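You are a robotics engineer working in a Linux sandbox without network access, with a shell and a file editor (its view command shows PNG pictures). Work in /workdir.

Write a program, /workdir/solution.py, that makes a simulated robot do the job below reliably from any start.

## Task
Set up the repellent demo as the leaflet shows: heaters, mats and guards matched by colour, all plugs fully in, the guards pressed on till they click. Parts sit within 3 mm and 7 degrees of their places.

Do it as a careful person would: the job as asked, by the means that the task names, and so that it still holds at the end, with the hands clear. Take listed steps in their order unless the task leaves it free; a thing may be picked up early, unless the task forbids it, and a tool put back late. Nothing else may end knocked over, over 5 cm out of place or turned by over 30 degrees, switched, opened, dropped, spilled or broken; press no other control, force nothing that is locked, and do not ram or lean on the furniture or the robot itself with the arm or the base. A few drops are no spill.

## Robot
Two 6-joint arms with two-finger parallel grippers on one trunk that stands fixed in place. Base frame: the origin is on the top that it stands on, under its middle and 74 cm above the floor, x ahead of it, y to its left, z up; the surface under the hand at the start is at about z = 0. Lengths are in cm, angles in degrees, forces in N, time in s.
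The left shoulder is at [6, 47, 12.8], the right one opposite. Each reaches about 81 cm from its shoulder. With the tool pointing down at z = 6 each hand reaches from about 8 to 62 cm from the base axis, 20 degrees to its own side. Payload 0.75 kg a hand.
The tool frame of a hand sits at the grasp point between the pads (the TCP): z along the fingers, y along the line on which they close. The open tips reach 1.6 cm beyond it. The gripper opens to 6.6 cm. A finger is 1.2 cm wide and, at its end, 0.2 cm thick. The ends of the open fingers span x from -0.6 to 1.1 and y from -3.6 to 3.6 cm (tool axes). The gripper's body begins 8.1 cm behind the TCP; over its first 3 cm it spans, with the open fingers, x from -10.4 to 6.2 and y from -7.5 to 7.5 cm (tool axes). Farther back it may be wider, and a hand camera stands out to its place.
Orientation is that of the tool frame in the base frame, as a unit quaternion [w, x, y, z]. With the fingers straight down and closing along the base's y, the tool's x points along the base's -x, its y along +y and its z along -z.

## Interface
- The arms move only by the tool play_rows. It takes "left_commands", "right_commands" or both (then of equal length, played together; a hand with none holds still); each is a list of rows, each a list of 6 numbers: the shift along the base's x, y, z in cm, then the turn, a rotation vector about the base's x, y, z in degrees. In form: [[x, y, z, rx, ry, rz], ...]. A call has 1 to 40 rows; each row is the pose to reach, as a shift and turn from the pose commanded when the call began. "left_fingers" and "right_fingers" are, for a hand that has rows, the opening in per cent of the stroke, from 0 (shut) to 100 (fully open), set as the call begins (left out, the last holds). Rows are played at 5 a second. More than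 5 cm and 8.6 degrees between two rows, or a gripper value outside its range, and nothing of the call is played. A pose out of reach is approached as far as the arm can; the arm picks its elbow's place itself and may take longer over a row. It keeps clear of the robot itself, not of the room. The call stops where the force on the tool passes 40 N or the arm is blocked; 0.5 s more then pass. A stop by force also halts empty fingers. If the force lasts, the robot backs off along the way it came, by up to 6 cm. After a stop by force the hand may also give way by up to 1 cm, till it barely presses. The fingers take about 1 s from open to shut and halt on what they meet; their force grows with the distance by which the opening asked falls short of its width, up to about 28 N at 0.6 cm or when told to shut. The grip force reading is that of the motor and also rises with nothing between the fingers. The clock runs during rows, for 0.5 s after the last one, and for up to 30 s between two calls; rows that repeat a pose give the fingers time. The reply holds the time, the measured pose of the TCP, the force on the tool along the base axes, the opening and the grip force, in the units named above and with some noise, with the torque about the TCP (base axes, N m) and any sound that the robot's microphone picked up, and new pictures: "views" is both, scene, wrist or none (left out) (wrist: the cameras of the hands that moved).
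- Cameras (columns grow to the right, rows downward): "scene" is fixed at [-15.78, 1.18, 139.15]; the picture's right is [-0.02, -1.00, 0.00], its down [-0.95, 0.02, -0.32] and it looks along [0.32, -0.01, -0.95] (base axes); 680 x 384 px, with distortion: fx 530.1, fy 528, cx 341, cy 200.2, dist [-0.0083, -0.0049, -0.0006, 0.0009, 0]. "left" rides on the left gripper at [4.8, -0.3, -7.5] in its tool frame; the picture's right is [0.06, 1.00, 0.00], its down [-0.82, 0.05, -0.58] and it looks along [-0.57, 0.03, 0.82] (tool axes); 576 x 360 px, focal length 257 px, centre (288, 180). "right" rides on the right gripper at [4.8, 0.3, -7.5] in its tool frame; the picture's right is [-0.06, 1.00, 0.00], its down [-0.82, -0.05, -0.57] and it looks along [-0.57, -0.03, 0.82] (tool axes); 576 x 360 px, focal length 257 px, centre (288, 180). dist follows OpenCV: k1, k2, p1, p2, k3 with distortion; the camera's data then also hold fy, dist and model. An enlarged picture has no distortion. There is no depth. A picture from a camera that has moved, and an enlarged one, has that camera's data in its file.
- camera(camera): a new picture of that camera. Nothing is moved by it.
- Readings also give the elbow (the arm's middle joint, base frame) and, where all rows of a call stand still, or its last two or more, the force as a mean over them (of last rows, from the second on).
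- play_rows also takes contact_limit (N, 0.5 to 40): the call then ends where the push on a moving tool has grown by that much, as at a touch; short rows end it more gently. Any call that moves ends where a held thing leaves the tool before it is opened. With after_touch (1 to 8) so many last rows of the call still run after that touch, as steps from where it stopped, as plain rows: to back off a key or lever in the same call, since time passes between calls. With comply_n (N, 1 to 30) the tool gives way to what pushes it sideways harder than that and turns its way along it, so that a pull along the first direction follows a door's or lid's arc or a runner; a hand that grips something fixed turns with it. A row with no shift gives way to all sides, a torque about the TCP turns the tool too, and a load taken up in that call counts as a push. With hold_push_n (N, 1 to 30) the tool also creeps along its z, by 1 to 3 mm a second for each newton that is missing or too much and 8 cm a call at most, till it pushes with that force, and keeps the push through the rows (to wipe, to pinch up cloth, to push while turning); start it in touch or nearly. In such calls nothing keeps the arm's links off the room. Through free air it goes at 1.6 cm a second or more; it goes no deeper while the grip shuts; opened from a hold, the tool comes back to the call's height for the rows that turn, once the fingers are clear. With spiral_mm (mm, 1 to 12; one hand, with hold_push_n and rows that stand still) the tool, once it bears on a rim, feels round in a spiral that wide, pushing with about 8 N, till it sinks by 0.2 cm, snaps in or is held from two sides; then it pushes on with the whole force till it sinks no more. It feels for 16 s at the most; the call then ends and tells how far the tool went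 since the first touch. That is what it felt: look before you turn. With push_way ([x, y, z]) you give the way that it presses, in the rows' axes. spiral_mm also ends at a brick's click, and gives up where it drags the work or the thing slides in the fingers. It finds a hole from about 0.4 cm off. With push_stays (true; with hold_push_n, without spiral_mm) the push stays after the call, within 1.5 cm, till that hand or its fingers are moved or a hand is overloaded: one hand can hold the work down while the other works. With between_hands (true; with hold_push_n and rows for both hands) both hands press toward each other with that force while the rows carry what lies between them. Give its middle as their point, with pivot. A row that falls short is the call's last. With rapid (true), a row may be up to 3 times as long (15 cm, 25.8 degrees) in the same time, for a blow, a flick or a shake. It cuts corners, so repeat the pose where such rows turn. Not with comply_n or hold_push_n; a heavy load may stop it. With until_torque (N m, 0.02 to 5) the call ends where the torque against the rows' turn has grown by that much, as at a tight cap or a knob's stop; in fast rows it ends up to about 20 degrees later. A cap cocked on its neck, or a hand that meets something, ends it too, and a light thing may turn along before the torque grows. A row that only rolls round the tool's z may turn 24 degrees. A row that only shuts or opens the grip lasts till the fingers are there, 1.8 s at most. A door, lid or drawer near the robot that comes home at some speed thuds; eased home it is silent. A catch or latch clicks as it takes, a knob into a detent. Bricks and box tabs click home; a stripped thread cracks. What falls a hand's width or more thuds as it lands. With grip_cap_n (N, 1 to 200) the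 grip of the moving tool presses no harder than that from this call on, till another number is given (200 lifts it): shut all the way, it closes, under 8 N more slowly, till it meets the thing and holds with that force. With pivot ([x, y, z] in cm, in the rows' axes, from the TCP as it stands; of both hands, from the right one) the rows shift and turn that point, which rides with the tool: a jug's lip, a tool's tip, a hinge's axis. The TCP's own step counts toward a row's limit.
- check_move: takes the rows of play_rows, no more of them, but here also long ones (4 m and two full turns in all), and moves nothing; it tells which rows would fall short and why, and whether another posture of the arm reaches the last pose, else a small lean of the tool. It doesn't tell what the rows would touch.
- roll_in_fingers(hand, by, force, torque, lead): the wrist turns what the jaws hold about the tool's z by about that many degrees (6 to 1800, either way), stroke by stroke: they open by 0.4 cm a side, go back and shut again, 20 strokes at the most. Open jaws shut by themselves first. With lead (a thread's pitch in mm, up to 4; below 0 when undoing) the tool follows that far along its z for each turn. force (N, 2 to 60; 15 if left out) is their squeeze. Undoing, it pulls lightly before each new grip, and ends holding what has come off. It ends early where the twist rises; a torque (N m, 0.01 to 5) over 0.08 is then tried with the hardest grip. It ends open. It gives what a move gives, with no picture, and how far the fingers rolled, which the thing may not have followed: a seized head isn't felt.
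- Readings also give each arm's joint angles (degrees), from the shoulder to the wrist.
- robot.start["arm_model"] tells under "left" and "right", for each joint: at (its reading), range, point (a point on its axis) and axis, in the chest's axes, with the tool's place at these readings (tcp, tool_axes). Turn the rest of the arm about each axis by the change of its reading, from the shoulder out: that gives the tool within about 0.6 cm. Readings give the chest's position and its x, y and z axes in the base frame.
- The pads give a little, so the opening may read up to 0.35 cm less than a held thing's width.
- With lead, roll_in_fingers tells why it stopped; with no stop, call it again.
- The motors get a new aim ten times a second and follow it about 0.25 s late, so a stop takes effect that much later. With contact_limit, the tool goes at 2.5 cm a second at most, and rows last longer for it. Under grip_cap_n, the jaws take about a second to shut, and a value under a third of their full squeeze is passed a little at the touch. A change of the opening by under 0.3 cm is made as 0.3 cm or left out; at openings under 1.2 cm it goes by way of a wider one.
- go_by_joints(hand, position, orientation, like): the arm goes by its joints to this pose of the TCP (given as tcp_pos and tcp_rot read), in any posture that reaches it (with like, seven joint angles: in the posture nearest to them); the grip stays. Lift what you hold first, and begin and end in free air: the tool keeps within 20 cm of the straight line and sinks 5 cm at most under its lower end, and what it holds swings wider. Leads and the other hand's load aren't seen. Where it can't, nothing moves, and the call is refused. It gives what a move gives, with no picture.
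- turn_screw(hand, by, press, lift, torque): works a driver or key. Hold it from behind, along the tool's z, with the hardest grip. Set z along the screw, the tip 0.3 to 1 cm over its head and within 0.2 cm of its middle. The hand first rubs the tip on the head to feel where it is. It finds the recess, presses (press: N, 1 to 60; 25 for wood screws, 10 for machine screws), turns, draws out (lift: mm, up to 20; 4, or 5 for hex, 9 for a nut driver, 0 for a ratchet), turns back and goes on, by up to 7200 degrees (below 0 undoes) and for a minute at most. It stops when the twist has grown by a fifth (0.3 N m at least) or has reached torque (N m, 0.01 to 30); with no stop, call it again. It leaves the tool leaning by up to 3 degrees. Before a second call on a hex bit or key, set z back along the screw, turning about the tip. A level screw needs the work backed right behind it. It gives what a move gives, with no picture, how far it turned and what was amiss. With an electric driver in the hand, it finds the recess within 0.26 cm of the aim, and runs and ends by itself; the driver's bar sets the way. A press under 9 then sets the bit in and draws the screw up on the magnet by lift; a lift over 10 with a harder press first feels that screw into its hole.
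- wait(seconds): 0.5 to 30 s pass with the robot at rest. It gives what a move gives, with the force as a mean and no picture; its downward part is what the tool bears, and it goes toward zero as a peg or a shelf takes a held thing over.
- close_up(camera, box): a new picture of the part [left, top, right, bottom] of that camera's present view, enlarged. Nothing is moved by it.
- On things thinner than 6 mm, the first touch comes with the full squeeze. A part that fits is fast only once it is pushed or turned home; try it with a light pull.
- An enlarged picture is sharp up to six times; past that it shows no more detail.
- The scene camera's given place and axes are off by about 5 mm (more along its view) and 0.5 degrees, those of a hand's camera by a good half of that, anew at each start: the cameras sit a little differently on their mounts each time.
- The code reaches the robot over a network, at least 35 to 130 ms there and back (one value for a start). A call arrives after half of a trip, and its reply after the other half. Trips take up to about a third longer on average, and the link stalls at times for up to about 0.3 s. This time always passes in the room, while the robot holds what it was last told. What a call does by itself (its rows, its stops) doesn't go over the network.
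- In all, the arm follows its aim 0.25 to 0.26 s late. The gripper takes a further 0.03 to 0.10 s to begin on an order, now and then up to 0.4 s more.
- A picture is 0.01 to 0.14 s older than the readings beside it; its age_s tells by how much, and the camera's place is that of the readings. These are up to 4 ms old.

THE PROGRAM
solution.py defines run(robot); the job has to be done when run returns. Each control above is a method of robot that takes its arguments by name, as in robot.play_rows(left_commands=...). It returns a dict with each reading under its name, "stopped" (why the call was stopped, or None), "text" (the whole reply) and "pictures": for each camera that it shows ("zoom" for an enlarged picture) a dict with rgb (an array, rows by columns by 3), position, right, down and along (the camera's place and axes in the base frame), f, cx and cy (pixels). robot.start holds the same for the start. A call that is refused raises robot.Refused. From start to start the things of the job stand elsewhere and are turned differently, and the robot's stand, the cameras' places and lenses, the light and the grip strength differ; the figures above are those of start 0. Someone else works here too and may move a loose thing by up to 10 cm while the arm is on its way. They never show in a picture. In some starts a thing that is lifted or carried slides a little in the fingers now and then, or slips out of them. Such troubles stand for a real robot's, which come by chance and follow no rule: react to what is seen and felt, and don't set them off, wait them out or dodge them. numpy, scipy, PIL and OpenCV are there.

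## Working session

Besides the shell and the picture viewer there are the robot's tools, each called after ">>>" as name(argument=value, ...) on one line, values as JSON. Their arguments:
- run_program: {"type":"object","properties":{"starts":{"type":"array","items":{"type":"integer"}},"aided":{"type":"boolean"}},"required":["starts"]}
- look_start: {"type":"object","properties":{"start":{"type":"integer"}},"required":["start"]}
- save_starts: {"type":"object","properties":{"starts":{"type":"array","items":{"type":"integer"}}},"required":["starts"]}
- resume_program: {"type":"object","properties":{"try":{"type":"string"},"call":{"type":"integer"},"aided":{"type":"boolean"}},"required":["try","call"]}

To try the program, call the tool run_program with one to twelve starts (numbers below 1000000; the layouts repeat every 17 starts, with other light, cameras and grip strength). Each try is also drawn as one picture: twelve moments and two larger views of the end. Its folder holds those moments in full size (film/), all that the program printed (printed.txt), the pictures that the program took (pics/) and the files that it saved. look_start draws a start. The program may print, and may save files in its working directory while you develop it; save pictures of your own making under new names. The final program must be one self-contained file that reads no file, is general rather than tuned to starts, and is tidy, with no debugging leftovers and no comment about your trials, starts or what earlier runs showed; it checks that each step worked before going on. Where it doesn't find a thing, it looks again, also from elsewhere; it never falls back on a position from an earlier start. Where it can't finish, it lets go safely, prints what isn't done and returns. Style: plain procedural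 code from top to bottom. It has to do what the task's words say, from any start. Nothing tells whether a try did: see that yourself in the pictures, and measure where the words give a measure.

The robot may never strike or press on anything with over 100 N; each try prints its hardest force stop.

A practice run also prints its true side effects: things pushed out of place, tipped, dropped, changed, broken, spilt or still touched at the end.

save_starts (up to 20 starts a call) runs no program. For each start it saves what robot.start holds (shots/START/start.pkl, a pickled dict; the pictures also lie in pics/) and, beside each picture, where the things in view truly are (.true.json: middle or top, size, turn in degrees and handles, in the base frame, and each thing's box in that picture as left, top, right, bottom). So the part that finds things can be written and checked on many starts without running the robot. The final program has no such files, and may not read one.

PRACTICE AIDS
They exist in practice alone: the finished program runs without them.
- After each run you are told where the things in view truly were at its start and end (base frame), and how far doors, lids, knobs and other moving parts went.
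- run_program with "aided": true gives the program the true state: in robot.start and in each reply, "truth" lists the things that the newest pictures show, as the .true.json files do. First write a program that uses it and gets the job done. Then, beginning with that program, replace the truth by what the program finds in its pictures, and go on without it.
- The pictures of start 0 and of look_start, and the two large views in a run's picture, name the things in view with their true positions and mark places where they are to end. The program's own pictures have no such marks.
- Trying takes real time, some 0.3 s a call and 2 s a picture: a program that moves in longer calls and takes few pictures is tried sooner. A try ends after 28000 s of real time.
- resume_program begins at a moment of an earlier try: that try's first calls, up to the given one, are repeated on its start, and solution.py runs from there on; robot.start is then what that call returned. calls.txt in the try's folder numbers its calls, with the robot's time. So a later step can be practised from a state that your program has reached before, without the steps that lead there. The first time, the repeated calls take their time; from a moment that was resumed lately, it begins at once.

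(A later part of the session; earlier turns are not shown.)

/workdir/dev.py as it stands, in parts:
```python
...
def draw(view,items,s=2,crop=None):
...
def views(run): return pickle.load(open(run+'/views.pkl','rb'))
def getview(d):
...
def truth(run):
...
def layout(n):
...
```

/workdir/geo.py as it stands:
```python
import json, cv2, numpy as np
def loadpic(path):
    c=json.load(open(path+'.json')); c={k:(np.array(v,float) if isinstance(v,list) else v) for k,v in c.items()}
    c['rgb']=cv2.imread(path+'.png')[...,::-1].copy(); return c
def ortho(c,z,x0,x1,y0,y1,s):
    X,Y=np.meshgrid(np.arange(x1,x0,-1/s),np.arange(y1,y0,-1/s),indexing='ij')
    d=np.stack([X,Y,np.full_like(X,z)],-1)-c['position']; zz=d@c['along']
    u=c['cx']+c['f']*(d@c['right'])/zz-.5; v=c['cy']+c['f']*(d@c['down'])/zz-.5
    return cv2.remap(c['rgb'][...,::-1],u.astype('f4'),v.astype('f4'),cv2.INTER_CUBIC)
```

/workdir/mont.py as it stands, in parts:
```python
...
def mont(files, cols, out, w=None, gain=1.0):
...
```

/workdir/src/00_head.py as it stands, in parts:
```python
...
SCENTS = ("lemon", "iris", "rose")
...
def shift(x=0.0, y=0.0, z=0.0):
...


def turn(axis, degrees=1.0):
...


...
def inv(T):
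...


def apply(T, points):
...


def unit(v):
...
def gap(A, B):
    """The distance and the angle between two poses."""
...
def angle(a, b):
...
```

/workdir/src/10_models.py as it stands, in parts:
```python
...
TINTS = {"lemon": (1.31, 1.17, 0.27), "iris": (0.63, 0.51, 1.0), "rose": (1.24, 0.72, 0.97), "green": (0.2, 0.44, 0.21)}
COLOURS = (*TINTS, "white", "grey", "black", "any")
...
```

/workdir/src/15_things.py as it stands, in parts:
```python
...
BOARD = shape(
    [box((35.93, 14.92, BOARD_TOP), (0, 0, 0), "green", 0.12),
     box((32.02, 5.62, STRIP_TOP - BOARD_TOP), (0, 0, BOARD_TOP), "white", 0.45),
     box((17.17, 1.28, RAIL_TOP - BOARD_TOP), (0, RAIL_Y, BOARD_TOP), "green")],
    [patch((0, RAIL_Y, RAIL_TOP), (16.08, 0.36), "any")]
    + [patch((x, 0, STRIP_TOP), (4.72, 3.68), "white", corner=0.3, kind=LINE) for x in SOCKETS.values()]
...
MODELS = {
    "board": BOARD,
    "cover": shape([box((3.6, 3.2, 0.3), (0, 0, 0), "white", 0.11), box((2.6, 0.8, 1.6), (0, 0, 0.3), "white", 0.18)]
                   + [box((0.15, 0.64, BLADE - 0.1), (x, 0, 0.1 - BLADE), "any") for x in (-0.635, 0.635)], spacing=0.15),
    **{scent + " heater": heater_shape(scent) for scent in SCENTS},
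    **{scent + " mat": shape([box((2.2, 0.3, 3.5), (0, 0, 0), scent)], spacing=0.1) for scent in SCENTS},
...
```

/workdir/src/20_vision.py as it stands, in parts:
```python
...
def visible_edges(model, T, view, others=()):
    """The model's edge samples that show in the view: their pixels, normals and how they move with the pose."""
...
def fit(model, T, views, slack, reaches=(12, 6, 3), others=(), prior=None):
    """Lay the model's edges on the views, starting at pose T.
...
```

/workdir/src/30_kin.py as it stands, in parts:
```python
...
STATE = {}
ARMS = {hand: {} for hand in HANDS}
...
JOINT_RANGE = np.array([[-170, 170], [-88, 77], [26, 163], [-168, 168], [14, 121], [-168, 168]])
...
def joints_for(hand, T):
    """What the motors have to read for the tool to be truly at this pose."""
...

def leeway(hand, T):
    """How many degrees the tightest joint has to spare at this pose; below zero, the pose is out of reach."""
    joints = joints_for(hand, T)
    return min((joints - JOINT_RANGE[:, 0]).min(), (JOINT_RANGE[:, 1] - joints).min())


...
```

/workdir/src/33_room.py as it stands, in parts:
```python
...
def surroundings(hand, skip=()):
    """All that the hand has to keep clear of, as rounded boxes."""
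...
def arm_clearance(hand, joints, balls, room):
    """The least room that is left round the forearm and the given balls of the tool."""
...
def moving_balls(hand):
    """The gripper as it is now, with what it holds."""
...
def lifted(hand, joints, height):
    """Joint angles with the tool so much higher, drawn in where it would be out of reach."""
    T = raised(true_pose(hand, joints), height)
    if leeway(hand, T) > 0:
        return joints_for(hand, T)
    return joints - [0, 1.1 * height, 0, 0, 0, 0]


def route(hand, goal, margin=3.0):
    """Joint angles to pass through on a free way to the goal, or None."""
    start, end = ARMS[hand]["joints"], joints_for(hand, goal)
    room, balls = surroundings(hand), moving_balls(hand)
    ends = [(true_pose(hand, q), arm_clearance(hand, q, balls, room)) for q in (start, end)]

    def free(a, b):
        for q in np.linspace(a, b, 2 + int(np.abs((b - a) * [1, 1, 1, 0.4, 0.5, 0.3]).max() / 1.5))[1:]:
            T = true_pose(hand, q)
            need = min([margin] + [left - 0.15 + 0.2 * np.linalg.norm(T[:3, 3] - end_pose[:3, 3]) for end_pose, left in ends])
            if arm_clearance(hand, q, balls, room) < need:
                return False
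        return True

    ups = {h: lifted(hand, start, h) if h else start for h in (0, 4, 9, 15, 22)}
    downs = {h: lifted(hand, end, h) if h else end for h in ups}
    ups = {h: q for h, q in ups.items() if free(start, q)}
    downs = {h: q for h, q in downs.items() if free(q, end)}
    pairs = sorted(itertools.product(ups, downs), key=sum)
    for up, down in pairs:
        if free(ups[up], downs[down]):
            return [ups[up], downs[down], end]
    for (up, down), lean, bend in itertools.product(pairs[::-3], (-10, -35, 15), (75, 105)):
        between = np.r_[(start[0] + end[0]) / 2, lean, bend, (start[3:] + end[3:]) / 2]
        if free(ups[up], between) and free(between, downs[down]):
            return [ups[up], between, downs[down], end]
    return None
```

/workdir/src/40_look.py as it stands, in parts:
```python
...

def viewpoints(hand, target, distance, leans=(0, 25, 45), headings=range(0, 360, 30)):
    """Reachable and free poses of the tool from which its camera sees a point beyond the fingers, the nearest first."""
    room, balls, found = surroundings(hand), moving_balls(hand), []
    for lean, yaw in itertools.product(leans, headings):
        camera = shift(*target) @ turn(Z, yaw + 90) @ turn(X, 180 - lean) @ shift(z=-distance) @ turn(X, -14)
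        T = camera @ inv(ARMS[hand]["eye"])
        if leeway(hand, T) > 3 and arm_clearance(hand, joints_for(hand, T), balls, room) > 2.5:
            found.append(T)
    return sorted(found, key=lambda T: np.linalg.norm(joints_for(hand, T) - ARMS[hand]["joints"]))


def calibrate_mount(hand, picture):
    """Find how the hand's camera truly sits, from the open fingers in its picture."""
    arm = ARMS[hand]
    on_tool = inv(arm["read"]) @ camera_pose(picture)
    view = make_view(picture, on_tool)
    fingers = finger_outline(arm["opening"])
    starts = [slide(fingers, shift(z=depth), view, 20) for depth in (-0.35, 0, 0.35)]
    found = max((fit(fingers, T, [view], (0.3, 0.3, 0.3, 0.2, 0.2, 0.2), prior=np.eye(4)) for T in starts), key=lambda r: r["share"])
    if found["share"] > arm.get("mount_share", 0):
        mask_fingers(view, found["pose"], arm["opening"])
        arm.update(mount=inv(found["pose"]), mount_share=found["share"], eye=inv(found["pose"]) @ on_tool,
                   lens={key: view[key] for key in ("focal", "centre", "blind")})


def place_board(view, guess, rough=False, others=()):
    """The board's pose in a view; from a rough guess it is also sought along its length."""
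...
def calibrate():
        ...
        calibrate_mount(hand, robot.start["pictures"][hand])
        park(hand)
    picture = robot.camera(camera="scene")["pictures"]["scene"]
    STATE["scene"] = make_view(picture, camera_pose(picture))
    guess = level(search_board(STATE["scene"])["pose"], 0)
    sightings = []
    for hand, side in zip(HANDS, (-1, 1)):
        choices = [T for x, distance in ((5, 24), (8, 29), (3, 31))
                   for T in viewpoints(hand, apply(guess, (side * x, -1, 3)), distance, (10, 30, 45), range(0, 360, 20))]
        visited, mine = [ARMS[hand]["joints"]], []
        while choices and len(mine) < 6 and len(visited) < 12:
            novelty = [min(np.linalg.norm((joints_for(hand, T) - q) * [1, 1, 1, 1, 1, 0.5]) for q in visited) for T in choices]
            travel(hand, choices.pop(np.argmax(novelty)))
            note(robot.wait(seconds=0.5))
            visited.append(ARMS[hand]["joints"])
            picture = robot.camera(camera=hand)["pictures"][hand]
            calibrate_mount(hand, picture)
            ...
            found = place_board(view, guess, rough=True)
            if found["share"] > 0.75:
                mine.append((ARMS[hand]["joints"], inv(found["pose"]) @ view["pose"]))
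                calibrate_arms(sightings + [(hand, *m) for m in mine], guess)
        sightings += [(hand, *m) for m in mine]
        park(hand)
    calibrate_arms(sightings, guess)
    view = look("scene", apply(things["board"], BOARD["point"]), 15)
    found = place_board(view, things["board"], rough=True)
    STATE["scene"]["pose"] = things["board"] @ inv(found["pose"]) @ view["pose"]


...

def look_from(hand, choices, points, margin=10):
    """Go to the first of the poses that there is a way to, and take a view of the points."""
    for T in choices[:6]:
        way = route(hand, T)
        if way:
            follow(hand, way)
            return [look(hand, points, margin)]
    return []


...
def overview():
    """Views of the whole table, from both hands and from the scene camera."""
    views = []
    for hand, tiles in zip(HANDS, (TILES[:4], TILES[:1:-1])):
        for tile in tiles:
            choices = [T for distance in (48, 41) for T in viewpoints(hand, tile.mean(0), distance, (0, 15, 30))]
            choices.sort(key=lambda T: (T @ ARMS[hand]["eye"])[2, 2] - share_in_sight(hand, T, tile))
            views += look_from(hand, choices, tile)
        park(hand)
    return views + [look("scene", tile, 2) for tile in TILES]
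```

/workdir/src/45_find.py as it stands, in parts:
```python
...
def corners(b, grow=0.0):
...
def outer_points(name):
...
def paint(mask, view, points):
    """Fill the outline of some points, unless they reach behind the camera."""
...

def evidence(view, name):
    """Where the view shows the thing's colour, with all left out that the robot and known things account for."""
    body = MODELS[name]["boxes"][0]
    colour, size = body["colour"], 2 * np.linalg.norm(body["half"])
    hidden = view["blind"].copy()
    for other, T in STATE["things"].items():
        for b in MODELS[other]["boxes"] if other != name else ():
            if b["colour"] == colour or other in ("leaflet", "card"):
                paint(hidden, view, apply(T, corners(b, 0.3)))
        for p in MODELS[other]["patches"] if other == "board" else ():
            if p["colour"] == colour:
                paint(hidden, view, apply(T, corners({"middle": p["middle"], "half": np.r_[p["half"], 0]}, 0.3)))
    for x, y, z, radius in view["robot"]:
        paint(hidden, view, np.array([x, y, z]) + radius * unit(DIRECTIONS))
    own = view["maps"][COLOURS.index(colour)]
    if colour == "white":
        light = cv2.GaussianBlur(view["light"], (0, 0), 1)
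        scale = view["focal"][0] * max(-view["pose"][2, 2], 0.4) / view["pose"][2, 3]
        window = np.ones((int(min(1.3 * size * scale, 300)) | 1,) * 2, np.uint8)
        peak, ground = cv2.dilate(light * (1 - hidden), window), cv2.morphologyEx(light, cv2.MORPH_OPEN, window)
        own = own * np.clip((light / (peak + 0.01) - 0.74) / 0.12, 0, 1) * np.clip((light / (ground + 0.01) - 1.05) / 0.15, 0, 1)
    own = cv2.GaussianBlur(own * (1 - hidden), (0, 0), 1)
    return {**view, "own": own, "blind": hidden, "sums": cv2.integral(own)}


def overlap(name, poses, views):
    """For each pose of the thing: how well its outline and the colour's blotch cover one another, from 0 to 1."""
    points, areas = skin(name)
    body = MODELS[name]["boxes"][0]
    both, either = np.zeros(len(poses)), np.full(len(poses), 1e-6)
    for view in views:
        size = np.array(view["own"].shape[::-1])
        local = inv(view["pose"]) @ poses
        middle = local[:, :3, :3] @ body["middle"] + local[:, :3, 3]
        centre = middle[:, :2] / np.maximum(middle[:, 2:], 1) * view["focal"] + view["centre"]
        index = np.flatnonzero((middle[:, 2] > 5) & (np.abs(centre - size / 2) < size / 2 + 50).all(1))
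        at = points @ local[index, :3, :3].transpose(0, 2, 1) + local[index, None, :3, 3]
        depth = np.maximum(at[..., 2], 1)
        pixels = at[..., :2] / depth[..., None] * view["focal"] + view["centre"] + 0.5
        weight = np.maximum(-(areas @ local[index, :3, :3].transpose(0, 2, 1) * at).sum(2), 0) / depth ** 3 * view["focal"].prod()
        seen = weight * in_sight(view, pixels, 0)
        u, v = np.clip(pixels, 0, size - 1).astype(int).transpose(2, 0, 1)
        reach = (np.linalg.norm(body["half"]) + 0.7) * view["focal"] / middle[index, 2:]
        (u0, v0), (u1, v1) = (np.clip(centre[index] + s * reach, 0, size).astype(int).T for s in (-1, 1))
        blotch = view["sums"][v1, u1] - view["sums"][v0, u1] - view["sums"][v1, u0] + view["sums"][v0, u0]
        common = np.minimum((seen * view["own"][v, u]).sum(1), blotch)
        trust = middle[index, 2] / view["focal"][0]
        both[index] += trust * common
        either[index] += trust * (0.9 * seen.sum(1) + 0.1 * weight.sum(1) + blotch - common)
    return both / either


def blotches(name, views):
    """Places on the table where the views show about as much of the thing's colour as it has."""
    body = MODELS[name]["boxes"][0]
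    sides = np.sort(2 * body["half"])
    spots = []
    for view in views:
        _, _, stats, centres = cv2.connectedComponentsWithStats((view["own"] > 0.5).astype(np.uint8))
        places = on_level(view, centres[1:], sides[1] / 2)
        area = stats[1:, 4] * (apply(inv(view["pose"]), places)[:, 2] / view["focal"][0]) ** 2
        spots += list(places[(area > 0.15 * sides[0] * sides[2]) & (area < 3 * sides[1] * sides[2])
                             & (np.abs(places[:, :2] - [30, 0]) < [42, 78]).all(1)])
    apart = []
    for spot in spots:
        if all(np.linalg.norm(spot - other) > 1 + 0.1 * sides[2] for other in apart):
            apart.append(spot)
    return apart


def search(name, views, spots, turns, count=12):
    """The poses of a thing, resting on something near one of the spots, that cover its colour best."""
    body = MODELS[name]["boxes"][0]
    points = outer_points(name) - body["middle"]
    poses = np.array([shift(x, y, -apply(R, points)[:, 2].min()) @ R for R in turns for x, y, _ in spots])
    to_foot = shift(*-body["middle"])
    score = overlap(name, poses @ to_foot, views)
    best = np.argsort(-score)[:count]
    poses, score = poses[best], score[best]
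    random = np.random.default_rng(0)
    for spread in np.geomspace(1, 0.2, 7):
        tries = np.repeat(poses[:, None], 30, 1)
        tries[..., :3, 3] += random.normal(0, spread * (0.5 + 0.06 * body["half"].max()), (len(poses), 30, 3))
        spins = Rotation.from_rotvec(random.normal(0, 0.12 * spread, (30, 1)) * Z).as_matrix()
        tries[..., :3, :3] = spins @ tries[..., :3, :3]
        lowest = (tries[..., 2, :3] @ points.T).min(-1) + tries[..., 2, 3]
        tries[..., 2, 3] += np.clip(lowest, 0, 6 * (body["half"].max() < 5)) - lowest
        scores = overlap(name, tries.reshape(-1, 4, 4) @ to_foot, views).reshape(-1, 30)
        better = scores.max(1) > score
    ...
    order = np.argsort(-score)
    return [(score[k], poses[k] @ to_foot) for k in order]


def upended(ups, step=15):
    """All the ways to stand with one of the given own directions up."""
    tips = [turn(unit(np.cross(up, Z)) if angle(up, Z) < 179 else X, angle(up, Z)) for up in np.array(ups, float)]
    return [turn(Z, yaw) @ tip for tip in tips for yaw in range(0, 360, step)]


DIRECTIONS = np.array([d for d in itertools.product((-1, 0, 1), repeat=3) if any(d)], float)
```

```bash
cd /workdir && python3 - <<'E'
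p='/workdir/src/30_kin.py'; s=open(p).read()
s=s.replace('''def leeway(hand, T):
    """How many degrees the tightest joint has to spare at this pose; below zero, the pose is out of reach."""
    joints = joints_for(hand, T)
    return min((joints - JOINT_RANGE[:, 0]).min(), (JOINT_RANGE[:, 1] - joints).min())
''','''def spare(joints):
    """How many degrees the tightest joint has to spare, with the wrist kept well off the waist's axis."""
    return min((joints - JOINT_RANGE[:, 0]).min(), (JOINT_RANGE[:, 1] - joints).min(), 2 * joints[1] + joints[2] - 24)


def leeway(hand, T):
    """Below zero, the pose is out of reach."""
    return spare(joints_for(hand, T))
''')
open(p,'w').write(s)
p='/workdir/src/33_room.py'; s=open(p).read()
s=s.replace('''    return joints - [0, 1.1 * height, 0, 0, 0, 0]
''','''    drawn_in = joints - [0, 1.1 * height, 0, 0, 0, 0]
    return drawn_in if spare(drawn_in) > -5 else joints
''')
s=s.replace("(-10, -35, 15), (75, 105)","(-10, -25, 15), (80, 105)")
open(p,'w').write(s)
p='/workdir/src/40_look.py'; s=open(p).read()
a=s.index('def viewpoints'); b=s.index('def calibrate_mount')
s=s[:a]+'''def viewpoints(hand, target, distance, leans, rolls=(0,)):
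    """Reachable and free poses of the tool from which its camera sees a point beyond the fingers, the nearest first."""
    room, balls, found = surroundings(hand), moving_balls(hand), []
    for lean, yaw, roll in itertools.product(leans, range(0, 360, 24), rolls):
        camera = shift(*target) @ turn(Z, yaw) @ turn(X, 180 - lean) @ shift(z=-distance) @ turn(Z, roll) @ turn(X, -14)
        T = camera @ inv(ARMS[hand]["eye"])
        if leeway(hand, T) > 3 and arm_clearance(hand, joints_for(hand, T), balls, room) > 2.5:
            found.append(T)
    return sorted(found, key=lambda T: np.linalg.norm(joints_for(hand, T) - ARMS[hand]["joints"]))


'''+s[b:]
s=s.replace("distance, (10, 30, 45), range(0, 360, 20))]","distance, (10, 30, 45))]")
open(p,'w').write(s)
E
cat > tmp/t2.py <<'E'
from dev import *
V=[d for d in views('runs/015_start26') if d['pose'][2,3]>10]
print([(i,d.get('name','')[:9]) for i,d in enumerate(V)])
ims=[draw(getview(d),[],1) for d in V[14:22]+V[28:36]]
mont(ims,4,'tmp/a.png',400)
E
./py tmp/t2.py
```

```text
[(0, ''), (1, ''), (2, ''), (3, ''), (4, ''), (5, ''), (6, ''), (7, ''), (8, ''), (9, ''), (10, ''), (11, ''), (12, ''), (13, ''), (14, ''), (15, ''), (16, ''), (17, ''), (18, ''), (19, ''), (20, ''), (21, ''), (22, ''), (23, ''), (24, ''), (25, ''), (26, ''), (27, ''), (28, ''), (29, ''), (30, 'scent car'), (31, 'scent car'), (32, 'lemon hea'), (33, 'lemon hea'), (34, 'lemon gua'), (35, 'iris heat'), (36, 'iris guar'), (37, 'rose heat'), (38, 'rose guar'), (39, 'lemon rep'), (40, 'lemon rep')]
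```

View /workdir/tmp/a.png

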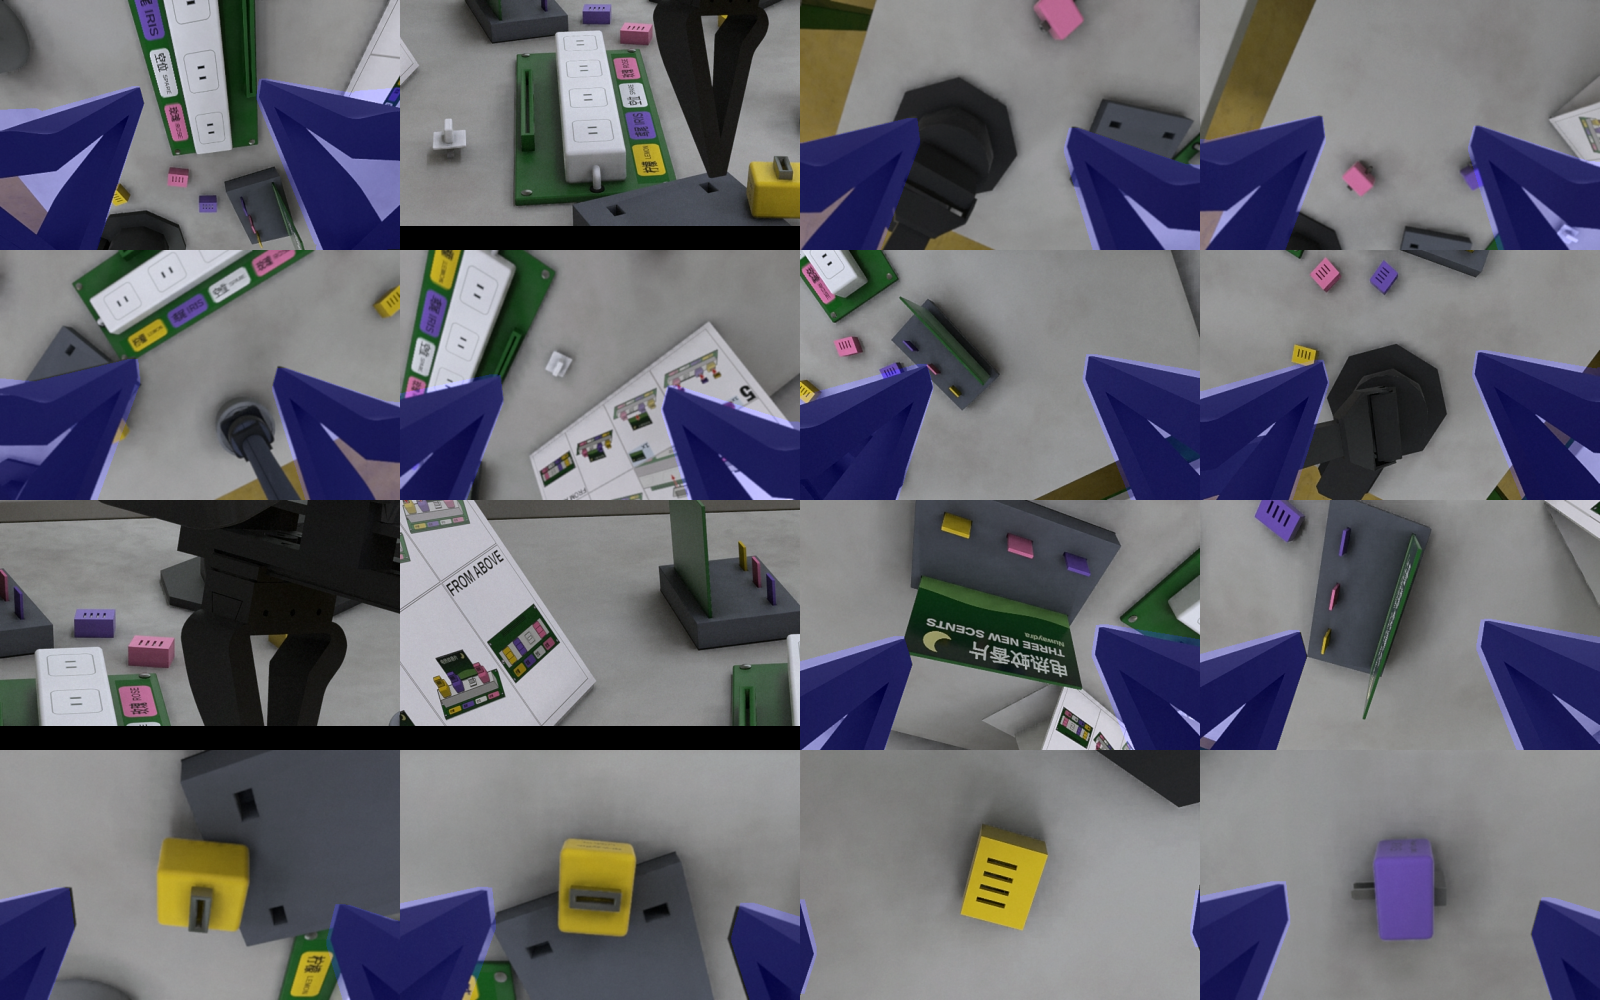

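```bash
cd /workdir && python3 - <<'E'
p='/workdir/src/45_find.py'; s=open(p).read()
a=s.index('def evidence'); b=s.index('def overlap')
s=s[:a]+'''def evidence(view, name):
    """Where the view shows the thing's colour, with all left out that the robot and known things account for."""
    colour = MODELS[name]["boxes"][0]["colour"]
    hidden = view["blind"].copy()
    for other, T in STATE["things"].items():
        for b in MODELS[other]["boxes"] if other != name else ():
            if b["colour"] == colour or other in ("leaflet", "card"):
                paint(hidden, view, apply(T, corners(b, 0.3)))
        for p in MODELS[other]["patches"] if other == "board" else ():
            if p["colour"] == colour:
                paint(hidden, view, apply(T, corners({"middle": p["middle"], "half": np.r_[p["half"], 0]}, 0.3)))
    for x, y, z, radius in view["robot"]:
        paint(hidden, view, np.array([x, y, z]) + radius * unit(DIRECTIONS))
    own = view["maps"][COLOURS.index(colour)]
    if colour not in TINTS:
        plain = (1 - view["maps"][:len(TINTS)].max(0)) * (1 - hidden)
        light = cv2.medianBlur(view["light"], 3)
        light = light / np.percentile(np.r_[light[(plain > 0.9) & (light > 0.6)][::7], 1], 50 if name != "leaflet" else 30)
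        ramp = ([1.12, 1.24], [0, 1]) if colour == "white" else ([0.2, 0.3, 0.62, 0.72], [0, 1, 1, 0])
        own = cv2.medianBlur((plain * np.interp(light, *ramp)).astype(np.float32), 3 if colour == "white" else 5)
    own = cv2.GaussianBlur(own * (1 - hidden), (0, 0), 0.7)
    return {**view, "own": own, "blind": hidden, "sums": cv2.integral(own)}


'''+s[b:]
s=s.replace('''    both, either = np.zeros(len(poses)), np.full(len(poses), 1e-6)
''','''    both, either, looks = np.zeros((3, len(poses)))
''')
s=s.replace('''        trust = middle[index, 2] / view["focal"][0]
        both[index] += trust * common
        either[index] += trust * (0.9 * seen.sum(1) + 0.1 * weight.sum(1) + blotch - common)
    return both / either
''','''        share = seen.sum(1) / weight.sum(1)
        trust = share * (middle[index, 2] / view["focal"][0]) ** 1.5
        both[index] += trust * common
        either[index] += trust * (seen.sum(1) + blotch - common)
        looks[index] += share
    return both / (either + 1e-9) * looks / (looks + 0.7)
''')
s=s.replace("(np.abs(places[:, :2] - [30, 0]) < [42, 78])","(np.abs(places[:, :2] - [33, 0]) < [40, 72])")
open(p,'w').write(s)
E
cat > tmp/t1.py <<'E'
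from dev import *
for r in [r for r in sorted(glob.glob('runs/015_*')) if r[-2:] not in ('17','29')][int(sys.argv[1])::2]:
    V=[d for d in views(r) if d['pose'][2,3]>10 and 'name' not in d]; t={**layout(int(r[-2:])),**truth(r)}
    vs=[getview(d) for d in V[-14:]]; things=STATE['things']; things.pop('unseen'); out=[]
    for name in ['leaflet','card','mat holder','plug holder']+[s+' '+k for k in ('heater','guard','mat') for s in SCENTS]+['cover']:
        t0=time.time(); ev=[evidence(v,name) for v in vs]
        if name=='leaflet': spots=list(itertools.product(range(45,75,4),range(-24,25,4),[0])); turns=[turn(Z,y)@turn(X,-28) for y in range(-120,-59,10)]
        else:
            spots=blotches(name,ev); turns=upended([Z] if 'holder' in name or name in('card','cover') or 'mat' in name else [X,Y,Z])
        res=search(name,ev,spots,turns)
        sc,T=res[0]; things[name]=T; c=apply(T,MODELS[name]['boxes'][0]['middle'])
        if name=='leaflet': c=c+unit(T[:3,1]*[1,1,0])*2.6
        e=np.linalg.norm((c-t[name]['centre'])[:2]) if name in t else -1
        out.append(f"{name[:1]}{name.split()[-1][:3]} {sc:.2f}/{e:.1f}"+'!!'*int(e>1.5))
    print(r[-2:],' '.join(out))
E
cat > par <<'E'
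#!/bin/bash
./py $1 0 $2 > tmp/o1 2>&1 & ./py $1 1 $2 > tmp/o2 2>&1; wait; cat tmp/o1 tmp/o2
E
chmod +x par; time ./par tmp/t1.py
```

```text
18 llea 0.43/2.6!! ccar 0.45/44.5!! mhol 0.67/63.6!! phol 0.58/62.9!! lhea 0.75/0.5 ihea 0.69/0.6 rhea 0.80/0.6 lgua 0.80/0.1 igua 0.81/0.1 rgua 0.81/0.2 lmat 0.68/0.3 imat 0.58/0.2 rmat 0.71/0.5 ccov 0.73/34.4!!
20 llea 0.41/5.6!! ccar 0.41/0.7 mhol 0.66/67.2!! phol 0.59/65.5!! lhea 0.76/0.4 ihea 0.78/0.7 rhea 0.77/0.7 lgua 0.85/1.3 igua 0.83/1.2 rgua 0.81/0.9 lmat 0.60/1.3 imat 0.50/1.2 rmat 0.60/1.4 ccov 0.65/30.7!!
23 llea 0.51/1.7!! ccar 0.31/108.2!! mhol 0.81/0.4 phol 0.80/0.6 lhea 0.80/0.6 ihea 0.79/0.8 rhea 0.82/0.5 lgua 0.84/0.5 igua 0.82/0.4 rgua 0.80/0.5 lmat 0.49/0.9 imat 0.47/0.4 rmat 0.65/0.6 ccov 0.62/56.4!!
28 llea 0.57/2.9!! ccar 0.38/0.6 mhol 0.69/1.0 phol 0.81/1.1 lhea 0.75/0.2 ihea 0.81/0.8 rhea 0.82/0.1 lgua 0.85/0.2 igua 0.78/0.2 rgua 0.80/0.2 lmat 0.64/0.4 imat 0.57/0.3 rmat 0.76/0.3 ccov 0.67/66.0!!
32 llea 0.53/2.2!! ccar 0.37/0.3 mhol 0.76/1.0 phol 0.74/0.9 lhea 0.75/0.8 ihea 0.78/1.1 rhea 0.80/0.5 lgua 0.79/0.3 igua 0.84/0.1 rgua 0.78/0.3 lmat 0.54/0.2 imat 0.50/0.3 rmat 0.65/0.3 ccov 0.65/19.2!!
19 llea 0.63/3.7!! ccar 0.40/1.6!! mhol 0.73/1.1 phol 0.83/0.5 lhea 0.79/0.5 ihea 0.82/0.5 rhea 0.80/0.6 lgua 0.82/0.3 igua 0.80/0.2 rgua 0.83/0.1 lmat 0.52/2.9!! imat 0.58/2.4!! rmat 0.59/2.7!! ccov 0.75/27.3!!
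22 llea 0.53/2.0!! ccar 0.34/1.7!! mhol 0.79/2.7!! phol 0.70/1.1 lhea 0.59/0.4 ihea 0.80/0.4 rhea 0.47/42.1!! lgua 0.83/0.5 igua 0.76/0.6 rgua 0.37/40.1!! lmat 0.36/113.9!! imat 0.51/0.8 rmat 0.36/4.6!! ccov 0.44/1.0
26 llea 0.47/1.9!! ccar 0.33/108.6!! mhol 0.67/60.7!! phol 0.53/60.1!! lhea 0.64/0.2 ihea 0.71/0.7 rhea 0.81/0.4 lgua 0.68/0.5 igua 0.71/0.3 rgua 0.73/0.1 lmat 0.37/116.2!! imat 0.50/5.5!! rmat 0.35/7.1!! ccov 0.58/24.0!!
31 llea 0.58/1.9!! ccar 0.41/2.7!! mhol 0.76/0.5 phol 0.82/0.8 lhea 0.74/0.2 ihea 0.83/0.7 rhea 0.83/0.6 lgua 0.83/0.9 igua 0.82/0.9 rgua 0.85/0.9 lmat 0.46/3.7!! imat 0.37/1.6!! rmat 0.60/0.7 ccov 0.54/39.9!!
33 llea 0.48/3.0!! ccar 0.40/0.6 mhol 0.67/59.0!! phol 0.61/63.7!! lhea 0.79/0.7 ihea 0.79/0.0 rhea 0.77/0.5 lgua 0.80/0.7 igua 0.81/0.6 rgua 0.78/0.8 lmat 0.31/46.6!! imat 0.58/0.5 rmat 0.67/0.6 ccov 0.62/20.8!!
real	0m16.367s
user	0m31.326s
sys	0m0.643s
```

```bash
cd /workdir && cat > tmp/t2.py <<'E'
from dev import *
ims=[]
for s in (18,20,28,19):
    r=f'runs/015_start{s}'
    V=[d for d in views(r) if d['pose'][2,3]>10 and 'name' not in d]; t={**layout(int(r[-2:])),**truth(r)}
    vs=[getview(d) for d in V[-14:]]; things=STATE['things']; things.pop('unseen')
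    q=t['leaflet']; things['leaflet']=shift(*q['centre'][:2],0)@turn(Z,q['yaw'])@shift(y=-9.6)@turn(X,-28)
    ev=[evidence(v,'cover') for v in vs]
    for e in (ev[2],ev[5],ev[10],ev[11]):
        im=draw(e,[],1); im[...,2]=np.maximum(im[...,2],e['own']*255); im[e['own']>.5,:2]//=2; ims.append(im)
mont(ims,4,'tmp/a.png',380)
E
./py tmp/t2.py
```

```text
(no output)
```

View /workdir/tmp/a.png

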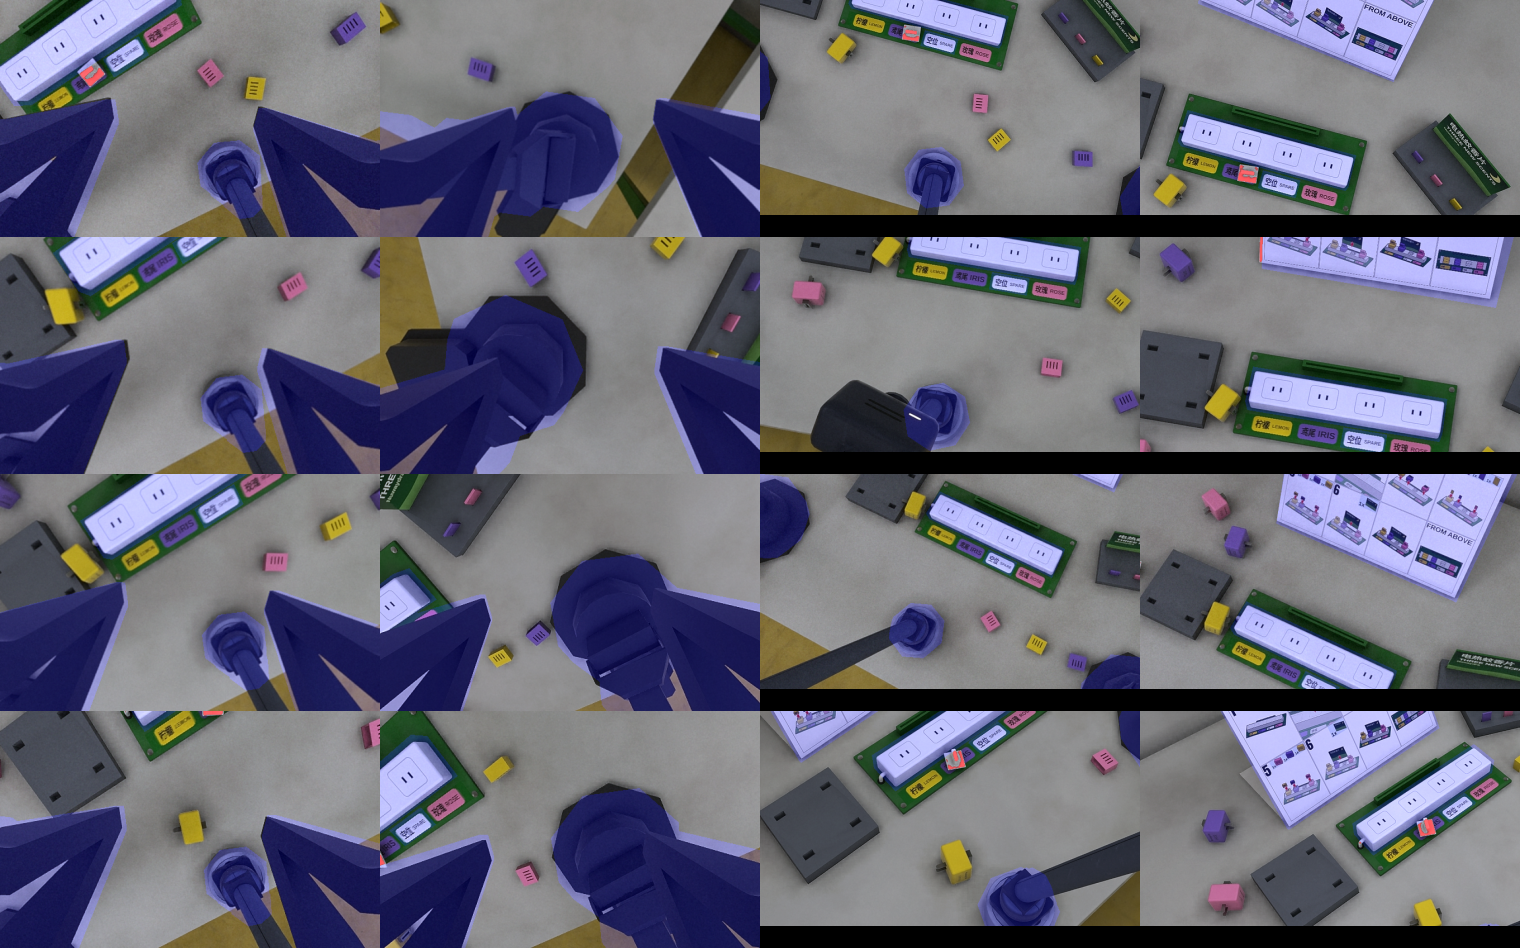

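```bash
cd /workdir && python3 - <<'E'
p='/workdir/src/45_find.py'; s=open(p).read()
a=s.index('def search(')
s=s[:a]+'''def upended(ups, step=15):
    """All the ways to stand with one of the given own directions up."""
    tips = [turn(unit(np.cross(up, Z)) if angle(up, Z) < 179 else X, angle(up, Z)) for up in np.array(ups, float)]
    return [turn(Z, yaw) @ tip for tip in tips for yaw in range(0, 360, step)]


def resting(name, spots, turns):
    """Poses of a thing that touch the table, with its body's middle over one of the spots."""
    middle = MODELS[name]["boxes"][0]["middle"]
    turns = [R @ shift(*-middle) for R in turns]
    return [shift(x, y, -apply(R, outer_points(name))[:, 2].min()) @ R for R in turns for x, y, _ in spots]


def climb(name, views, poses, count):
    """The best of the poses, each shifted and turned about the vertical till it covers the colour best."""
    body, points = MODELS[name]["boxes"][0], outer_points(name)
    poses = np.array(poses).reshape(-1, 4, 4)
    score = overlap(name, poses, views)
    best = np.argsort(-score)[:count]
    poses, score = poses[best] @ shift(*body["middle"]), score[best]
    random = np.random.default_rng(0)
    for spread in np.geomspace(1, 0.2, 7):
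        tries = np.repeat(poses[:, None], 30, 1)
        tries[..., :3, 3] += random.normal(0, spread * (0.5 + 0.08 * body["half"].max()), (len(poses), 30, 3))
        tries[..., :3, :3] = Rotation.from_rotvec(random.normal(0, 0.12 * spread, (30, 1)) * Z).as_matrix() @ tries[..., :3, :3]
        lowest = (tries[..., 2, :3] @ (points - body["middle"]).T).min(-1) + tries[..., 2, 3]
        tries[..., 2, 3] += np.clip(lowest, 0, 0 if name in FURNITURE else 9) - lowest
        scores = overlap(name, tries.reshape(-1, 4, 4) @ shift(*-body["middle"]), views).reshape(-1, 30)
        better = scores.max(1) > score
        poses[better], score = tries[better, scores[better].argmax(1)], np.maximum(score, scores.max(1))
    return [poses[k] @ shift(*-body["middle"]) for k in np.argsort(-score)]


def occluders(name):
    """The known things that may hide a part of this one."""
    return [(MODELS[other], T) for other, T in STATE["things"].items() if other not in (name, "unseen")]


def lay(name, T, views, slack, reaches=(10, 5, 3)):
    """Fit a thing's edges to the views; gives the pose and the share of the edges that each view bears out."""
    model, others = MODELS[name], occluders(name)
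    views = [view for view in views if len(visible_edges(model, T, view)["index"]) > 12]
    found = fit(model, T, views, slack, reaches, others)
    each = [fit(model, found["pose"], [view], (0.3, 0.3, 0.3, 1, 1, 1), (4, 3), others) for view in views]
    return found["pose"], sum(r["count"] for r in each) / (sum(r["count"] / (r["share"] + 1e-6) for r in each) + 8)


def distinct(name, poses, distance, degrees):
    """The poses without those that nearly repeat an earlier one."""
    middle, kept = shift(*MODELS[name]["boxes"][0]["middle"]), []
    for T in poses:
        gaps = [gap(T @ middle @ flip, other @ middle) for other in kept for flip in FLIPS]
        if all(apart > distance or turned > degrees for apart, turned in gaps):
            kept.append(T)
    return kept


def seats(name):
    """Where the mat holder has a seat for this thing."""
    if "mat holder" not in STATE["things"]:
        return []
    places = [shift(x, -2.8, 1.5) for x in (-5.5, 0, 5.5)] if name.endswith("mat") else [shift(0, 3.5, 0.4)] * (name == "card")
    return [STATE["things"]["mat holder"] @ flip @ place for flip in FLIPS[:2] for place in places]


def candidates(name, views):
    """The likeliest poses of a thing in views of the whole table, each with its merit, the best first."""
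    shown = [evidence(view, name) for view in views]
    if name == "leaflet":
        poses = resting(name, list(itertools.product(range(45, 80, 4), range(-32, 33, 4), [0])),
                        [turn(Z, yaw) @ turn(X, -28) for yaw in range(-130, -49, 10)])
    else:
        poses = resting(name, blotches(name, shown), upended([Z] if name in FURNITURE else [X, Y, Z]))
    poses = distinct(name, climb(name, shown, poses, 20), 3, 180)[:3]
    seated = seats(name)
    if seated:
        poses.append(seated[overlap(name, np.array(seated), shown).argmax()])
    laid = [lay(name, T, views, (1, 1, 0.3, 1, 1, 8) if name in FURNITURE else (0.5, 0.5, 0.5, 4, 4, 4)) for T in poses]
    return sorted([(share * overlap(name, T[None], shown)[0] ** 0.5, T) for T, share in laid], key=lambda item: -item[0])


FURNITURE = ("leaflet", "plug holder", "mat holder")
FLIPS = (np.eye(4), turn(Z, 180), turn(X, 180), turn(Y, 180))
DIRECTIONS = np.array([d for d in itertools.product((-1, 0, 1), repeat=3) if any(d)], float)
'''
s=s.replace('''paint(hidden, view, apply(T, corners(b, 0.3)))
        for p''','''paint(hidden, view, apply(T, corners(b, 1.5 if other == "leaflet" else 0.3)))
        for p''')
open(p,'w').write(s)
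p='/workdir/src/40_look.py'; s=open(p).read()
s=s.replace('''    found = place_board(view, things["board"], rough=True)
''','''    found = place_board(view, things["board"], rough=True)
    found = fit(BOARD, found["pose"], [view], (0.3, 0.3, 0.3, 0.1, 0.1, 0.1), (6, 3), prior=things["board"])
''')
s=s.replace("views += look_from(hand, choices, tile)","views += look_from(hand, choices)")
s=s.replace("def look_from(hand, choices, points, margin=10):","def look_from(hand, choices, points=None, margin=10):")
open(p,'w').write(s)
E
cat > tmp/t1.py <<'E'
from dev import *
for r in [r for r in sorted(glob.glob('runs/015_*')) if r[-2:] not in ('17','29')][int(sys.argv[1])::2]:
    V=[d for d in views(r) if d['pose'][2,3]>10 and 'name' not in d]; t={**layout(int(r[-2:])),**truth(r)}
    vs=[getview(d) for d in V[-15:]]; things=STATE['things']; things.pop('unseen'); out=[]
    view=vs.pop(0); found = place_board(view, things["board"], rough=True)
    found = fit(BOARD, found["pose"], [view], (0.3, 0.3, 0.3, 0.1, 0.1, 0.1), (6, 3), prior=things["board"])
    for v in vs[-6:]: v['pose']=things["board"] @ inv(found["pose"]) @ view["pose"]
    for name in ['leaflet','plug holder','mat holder','card']+[s+' '+k for k in ('heater','guard','mat') for s in SCENTS]+['cover']:
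        res=candidates(name,vs)
        sc,T=res[0]; things[name]=T; c=apply(T,MODELS[name]['boxes'][0]['middle'])
        if name=='leaflet': c=c+unit(T[:3,1]*[1,1,0])*2.6
        e=np.linalg.norm((c-t[name]['centre'])[:2]) if name in t else -1
        out.append(f"{name[:1]}{name.split()[-1][:3]} {sc*100:.0f}/{e:.1f}"+'!!'*int(e>1.5))
    print(r[-2:],' '.join(out))
E
time ./par tmp/t1.py
```

```text
18 llea 50/0.7 phol 62/0.7 mhol 63/0.3 ccar 43/0.3 lhea 58/0.4 ihea 56/0.4 rhea 72/0.5 lgua 80/0.2 igua 81/0.3 rgua 62/0.3 lmat 76/0.3 imat 67/0.4 rmat 68/0.4 ccov 43/0.4
20 llea 41/5.6!! phol 51/0.3 mhol 51/1.2 ccar 33/0.5 lhea 45/0.2 ihea 51/0.5 rhea 47/0.3 lgua 81/1.1 igua 71/1.1 rgua 82/0.8 lmat 66/1.2 imat 42/1.1 rmat 37/1.1 ccov 28/30.8!!
23 llea 52/1.6!! phol 81/0.5 mhol 72/0.5 ccar 19/0.8 lhea 54/0.4 ihea 80/1.1 rhea 73/0.7 lgua 76/0.6 igua 75/0.5 rgua 72/0.5 lmat 63/0.6 imat 49/0.5 rmat 62/0.6 ccov 26/0.6
28 llea 49/1.6!! phol 73/0.3 mhol 65/0.3 ccar 33/0.1 lhea 74/0.3 ihea 79/0.7 rhea 57/0.2 lgua 76/0.2 igua 82/0.2 rgua 74/0.2 lmat 61/0.3 imat 56/0.3 rmat 59/0.3 ccov 27/1.7!!
32 llea 34/6.6!! phol 68/0.8 mhol 39/1.9!! ccar 30/0.3 lhea 51/0.7 ihea 70/1.2 rhea 54/0.7 lgua 69/0.3 igua 86/0.3 rgua 72/0.4 lmat 35/33.9!! imat 52/0.4 rmat 63/0.2 ccov 40/15.3!!
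19 llea 71/0.5 phol 86/0.1 mhol 68/0.1 ccar 42/0.1 lhea 80/0.5 ihea 70/0.3 rhea 54/0.3 lgua 83/0.1 igua 85/0.1 rgua 74/0.2 lmat 54/2.5!! imat 61/0.1 rmat 60/2.2!! ccov 36/0.3
22 llea 32/9.8!! phol 48/64.7!! mhol 35/63.3!! ccar 40/1.7!! lhea 44/0.3 ihea 71/0.4 rhea 21/43.5!! lgua 67/0.4 igua 72/0.6 rgua 31/40.9!! lmat 24/5.9!! imat 57/0.6 rmat 27/70.3!! ccov 32/24.9!!
26 llea 16/2.5!! phol 53/1.1 mhol 53/0.2 ccar 19/107.5!! lhea 30/0.3 ihea 60/0.3 rhea 57/0.5 lgua 61/0.3 igua 67/0.2 rgua 80/0.3 lmat 42/0.2 imat 62/0.4 rmat 65/0.3 ccov 29/22.4!!
31 llea 22/1.9!! phol 84/0.5 mhol 72/0.8 ccar 34/0.7 lhea 35/0.4 ihea 65/0.8 rhea 48/0.6 lgua 73/0.8 igua 74/0.8 rgua 76/0.7 lmat 55/0.7 imat 60/0.8 rmat 62/0.7 ccov 33/0.8
33 llea 25/2.3!! phol 40/0.5 mhol 68/0.5 ccar 38/0.4 lhea 71/0.8 ihea 49/0.2 rhea 73/0.7 lgua 78/0.6 igua 75/0.6 rgua 71/0.7 lmat 55/0.4 imat 59/0.5 rmat 53/0.4 ccov 31/19.7!!
real	0m38.618s
user	1m9.684s
sys	0m0.894s
```

```bash
cd /workdir && cat > tmp/t2.py <<'E'
from dev import *
ims=[]
for s in (22,20,32):
    r=f'runs/015_start{s}'
    V=[d for d in views(r) if d['pose'][2,3]>10 and 'name' not in d]; t={**layout(int(r[-2:])),**truth(r)}
    vs=[getview(d) for d in V[-14:]]; things=STATE['things']; things.pop('unseen')
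    T=candidates('leaflet',vs)[0][1]
    for k in (3,6,11):
        e=evidence(vs[k],'leaflet')
        im=draw(e,[(MODELS['leaflet'],T)],1); im[...,2]=np.maximum(im[...,2],e['own']*255); im[e['own']>.5,:2]//=2; ims.append(im)
    v=vs[10]; im=draw(v,[],1); im[v['maps'][2]>.5]=(0,255,0); ims.append(im)
mont(ims,4,'tmp/a.png',400)
E
./py tmp/t2.py
```

```text
(no output)
```

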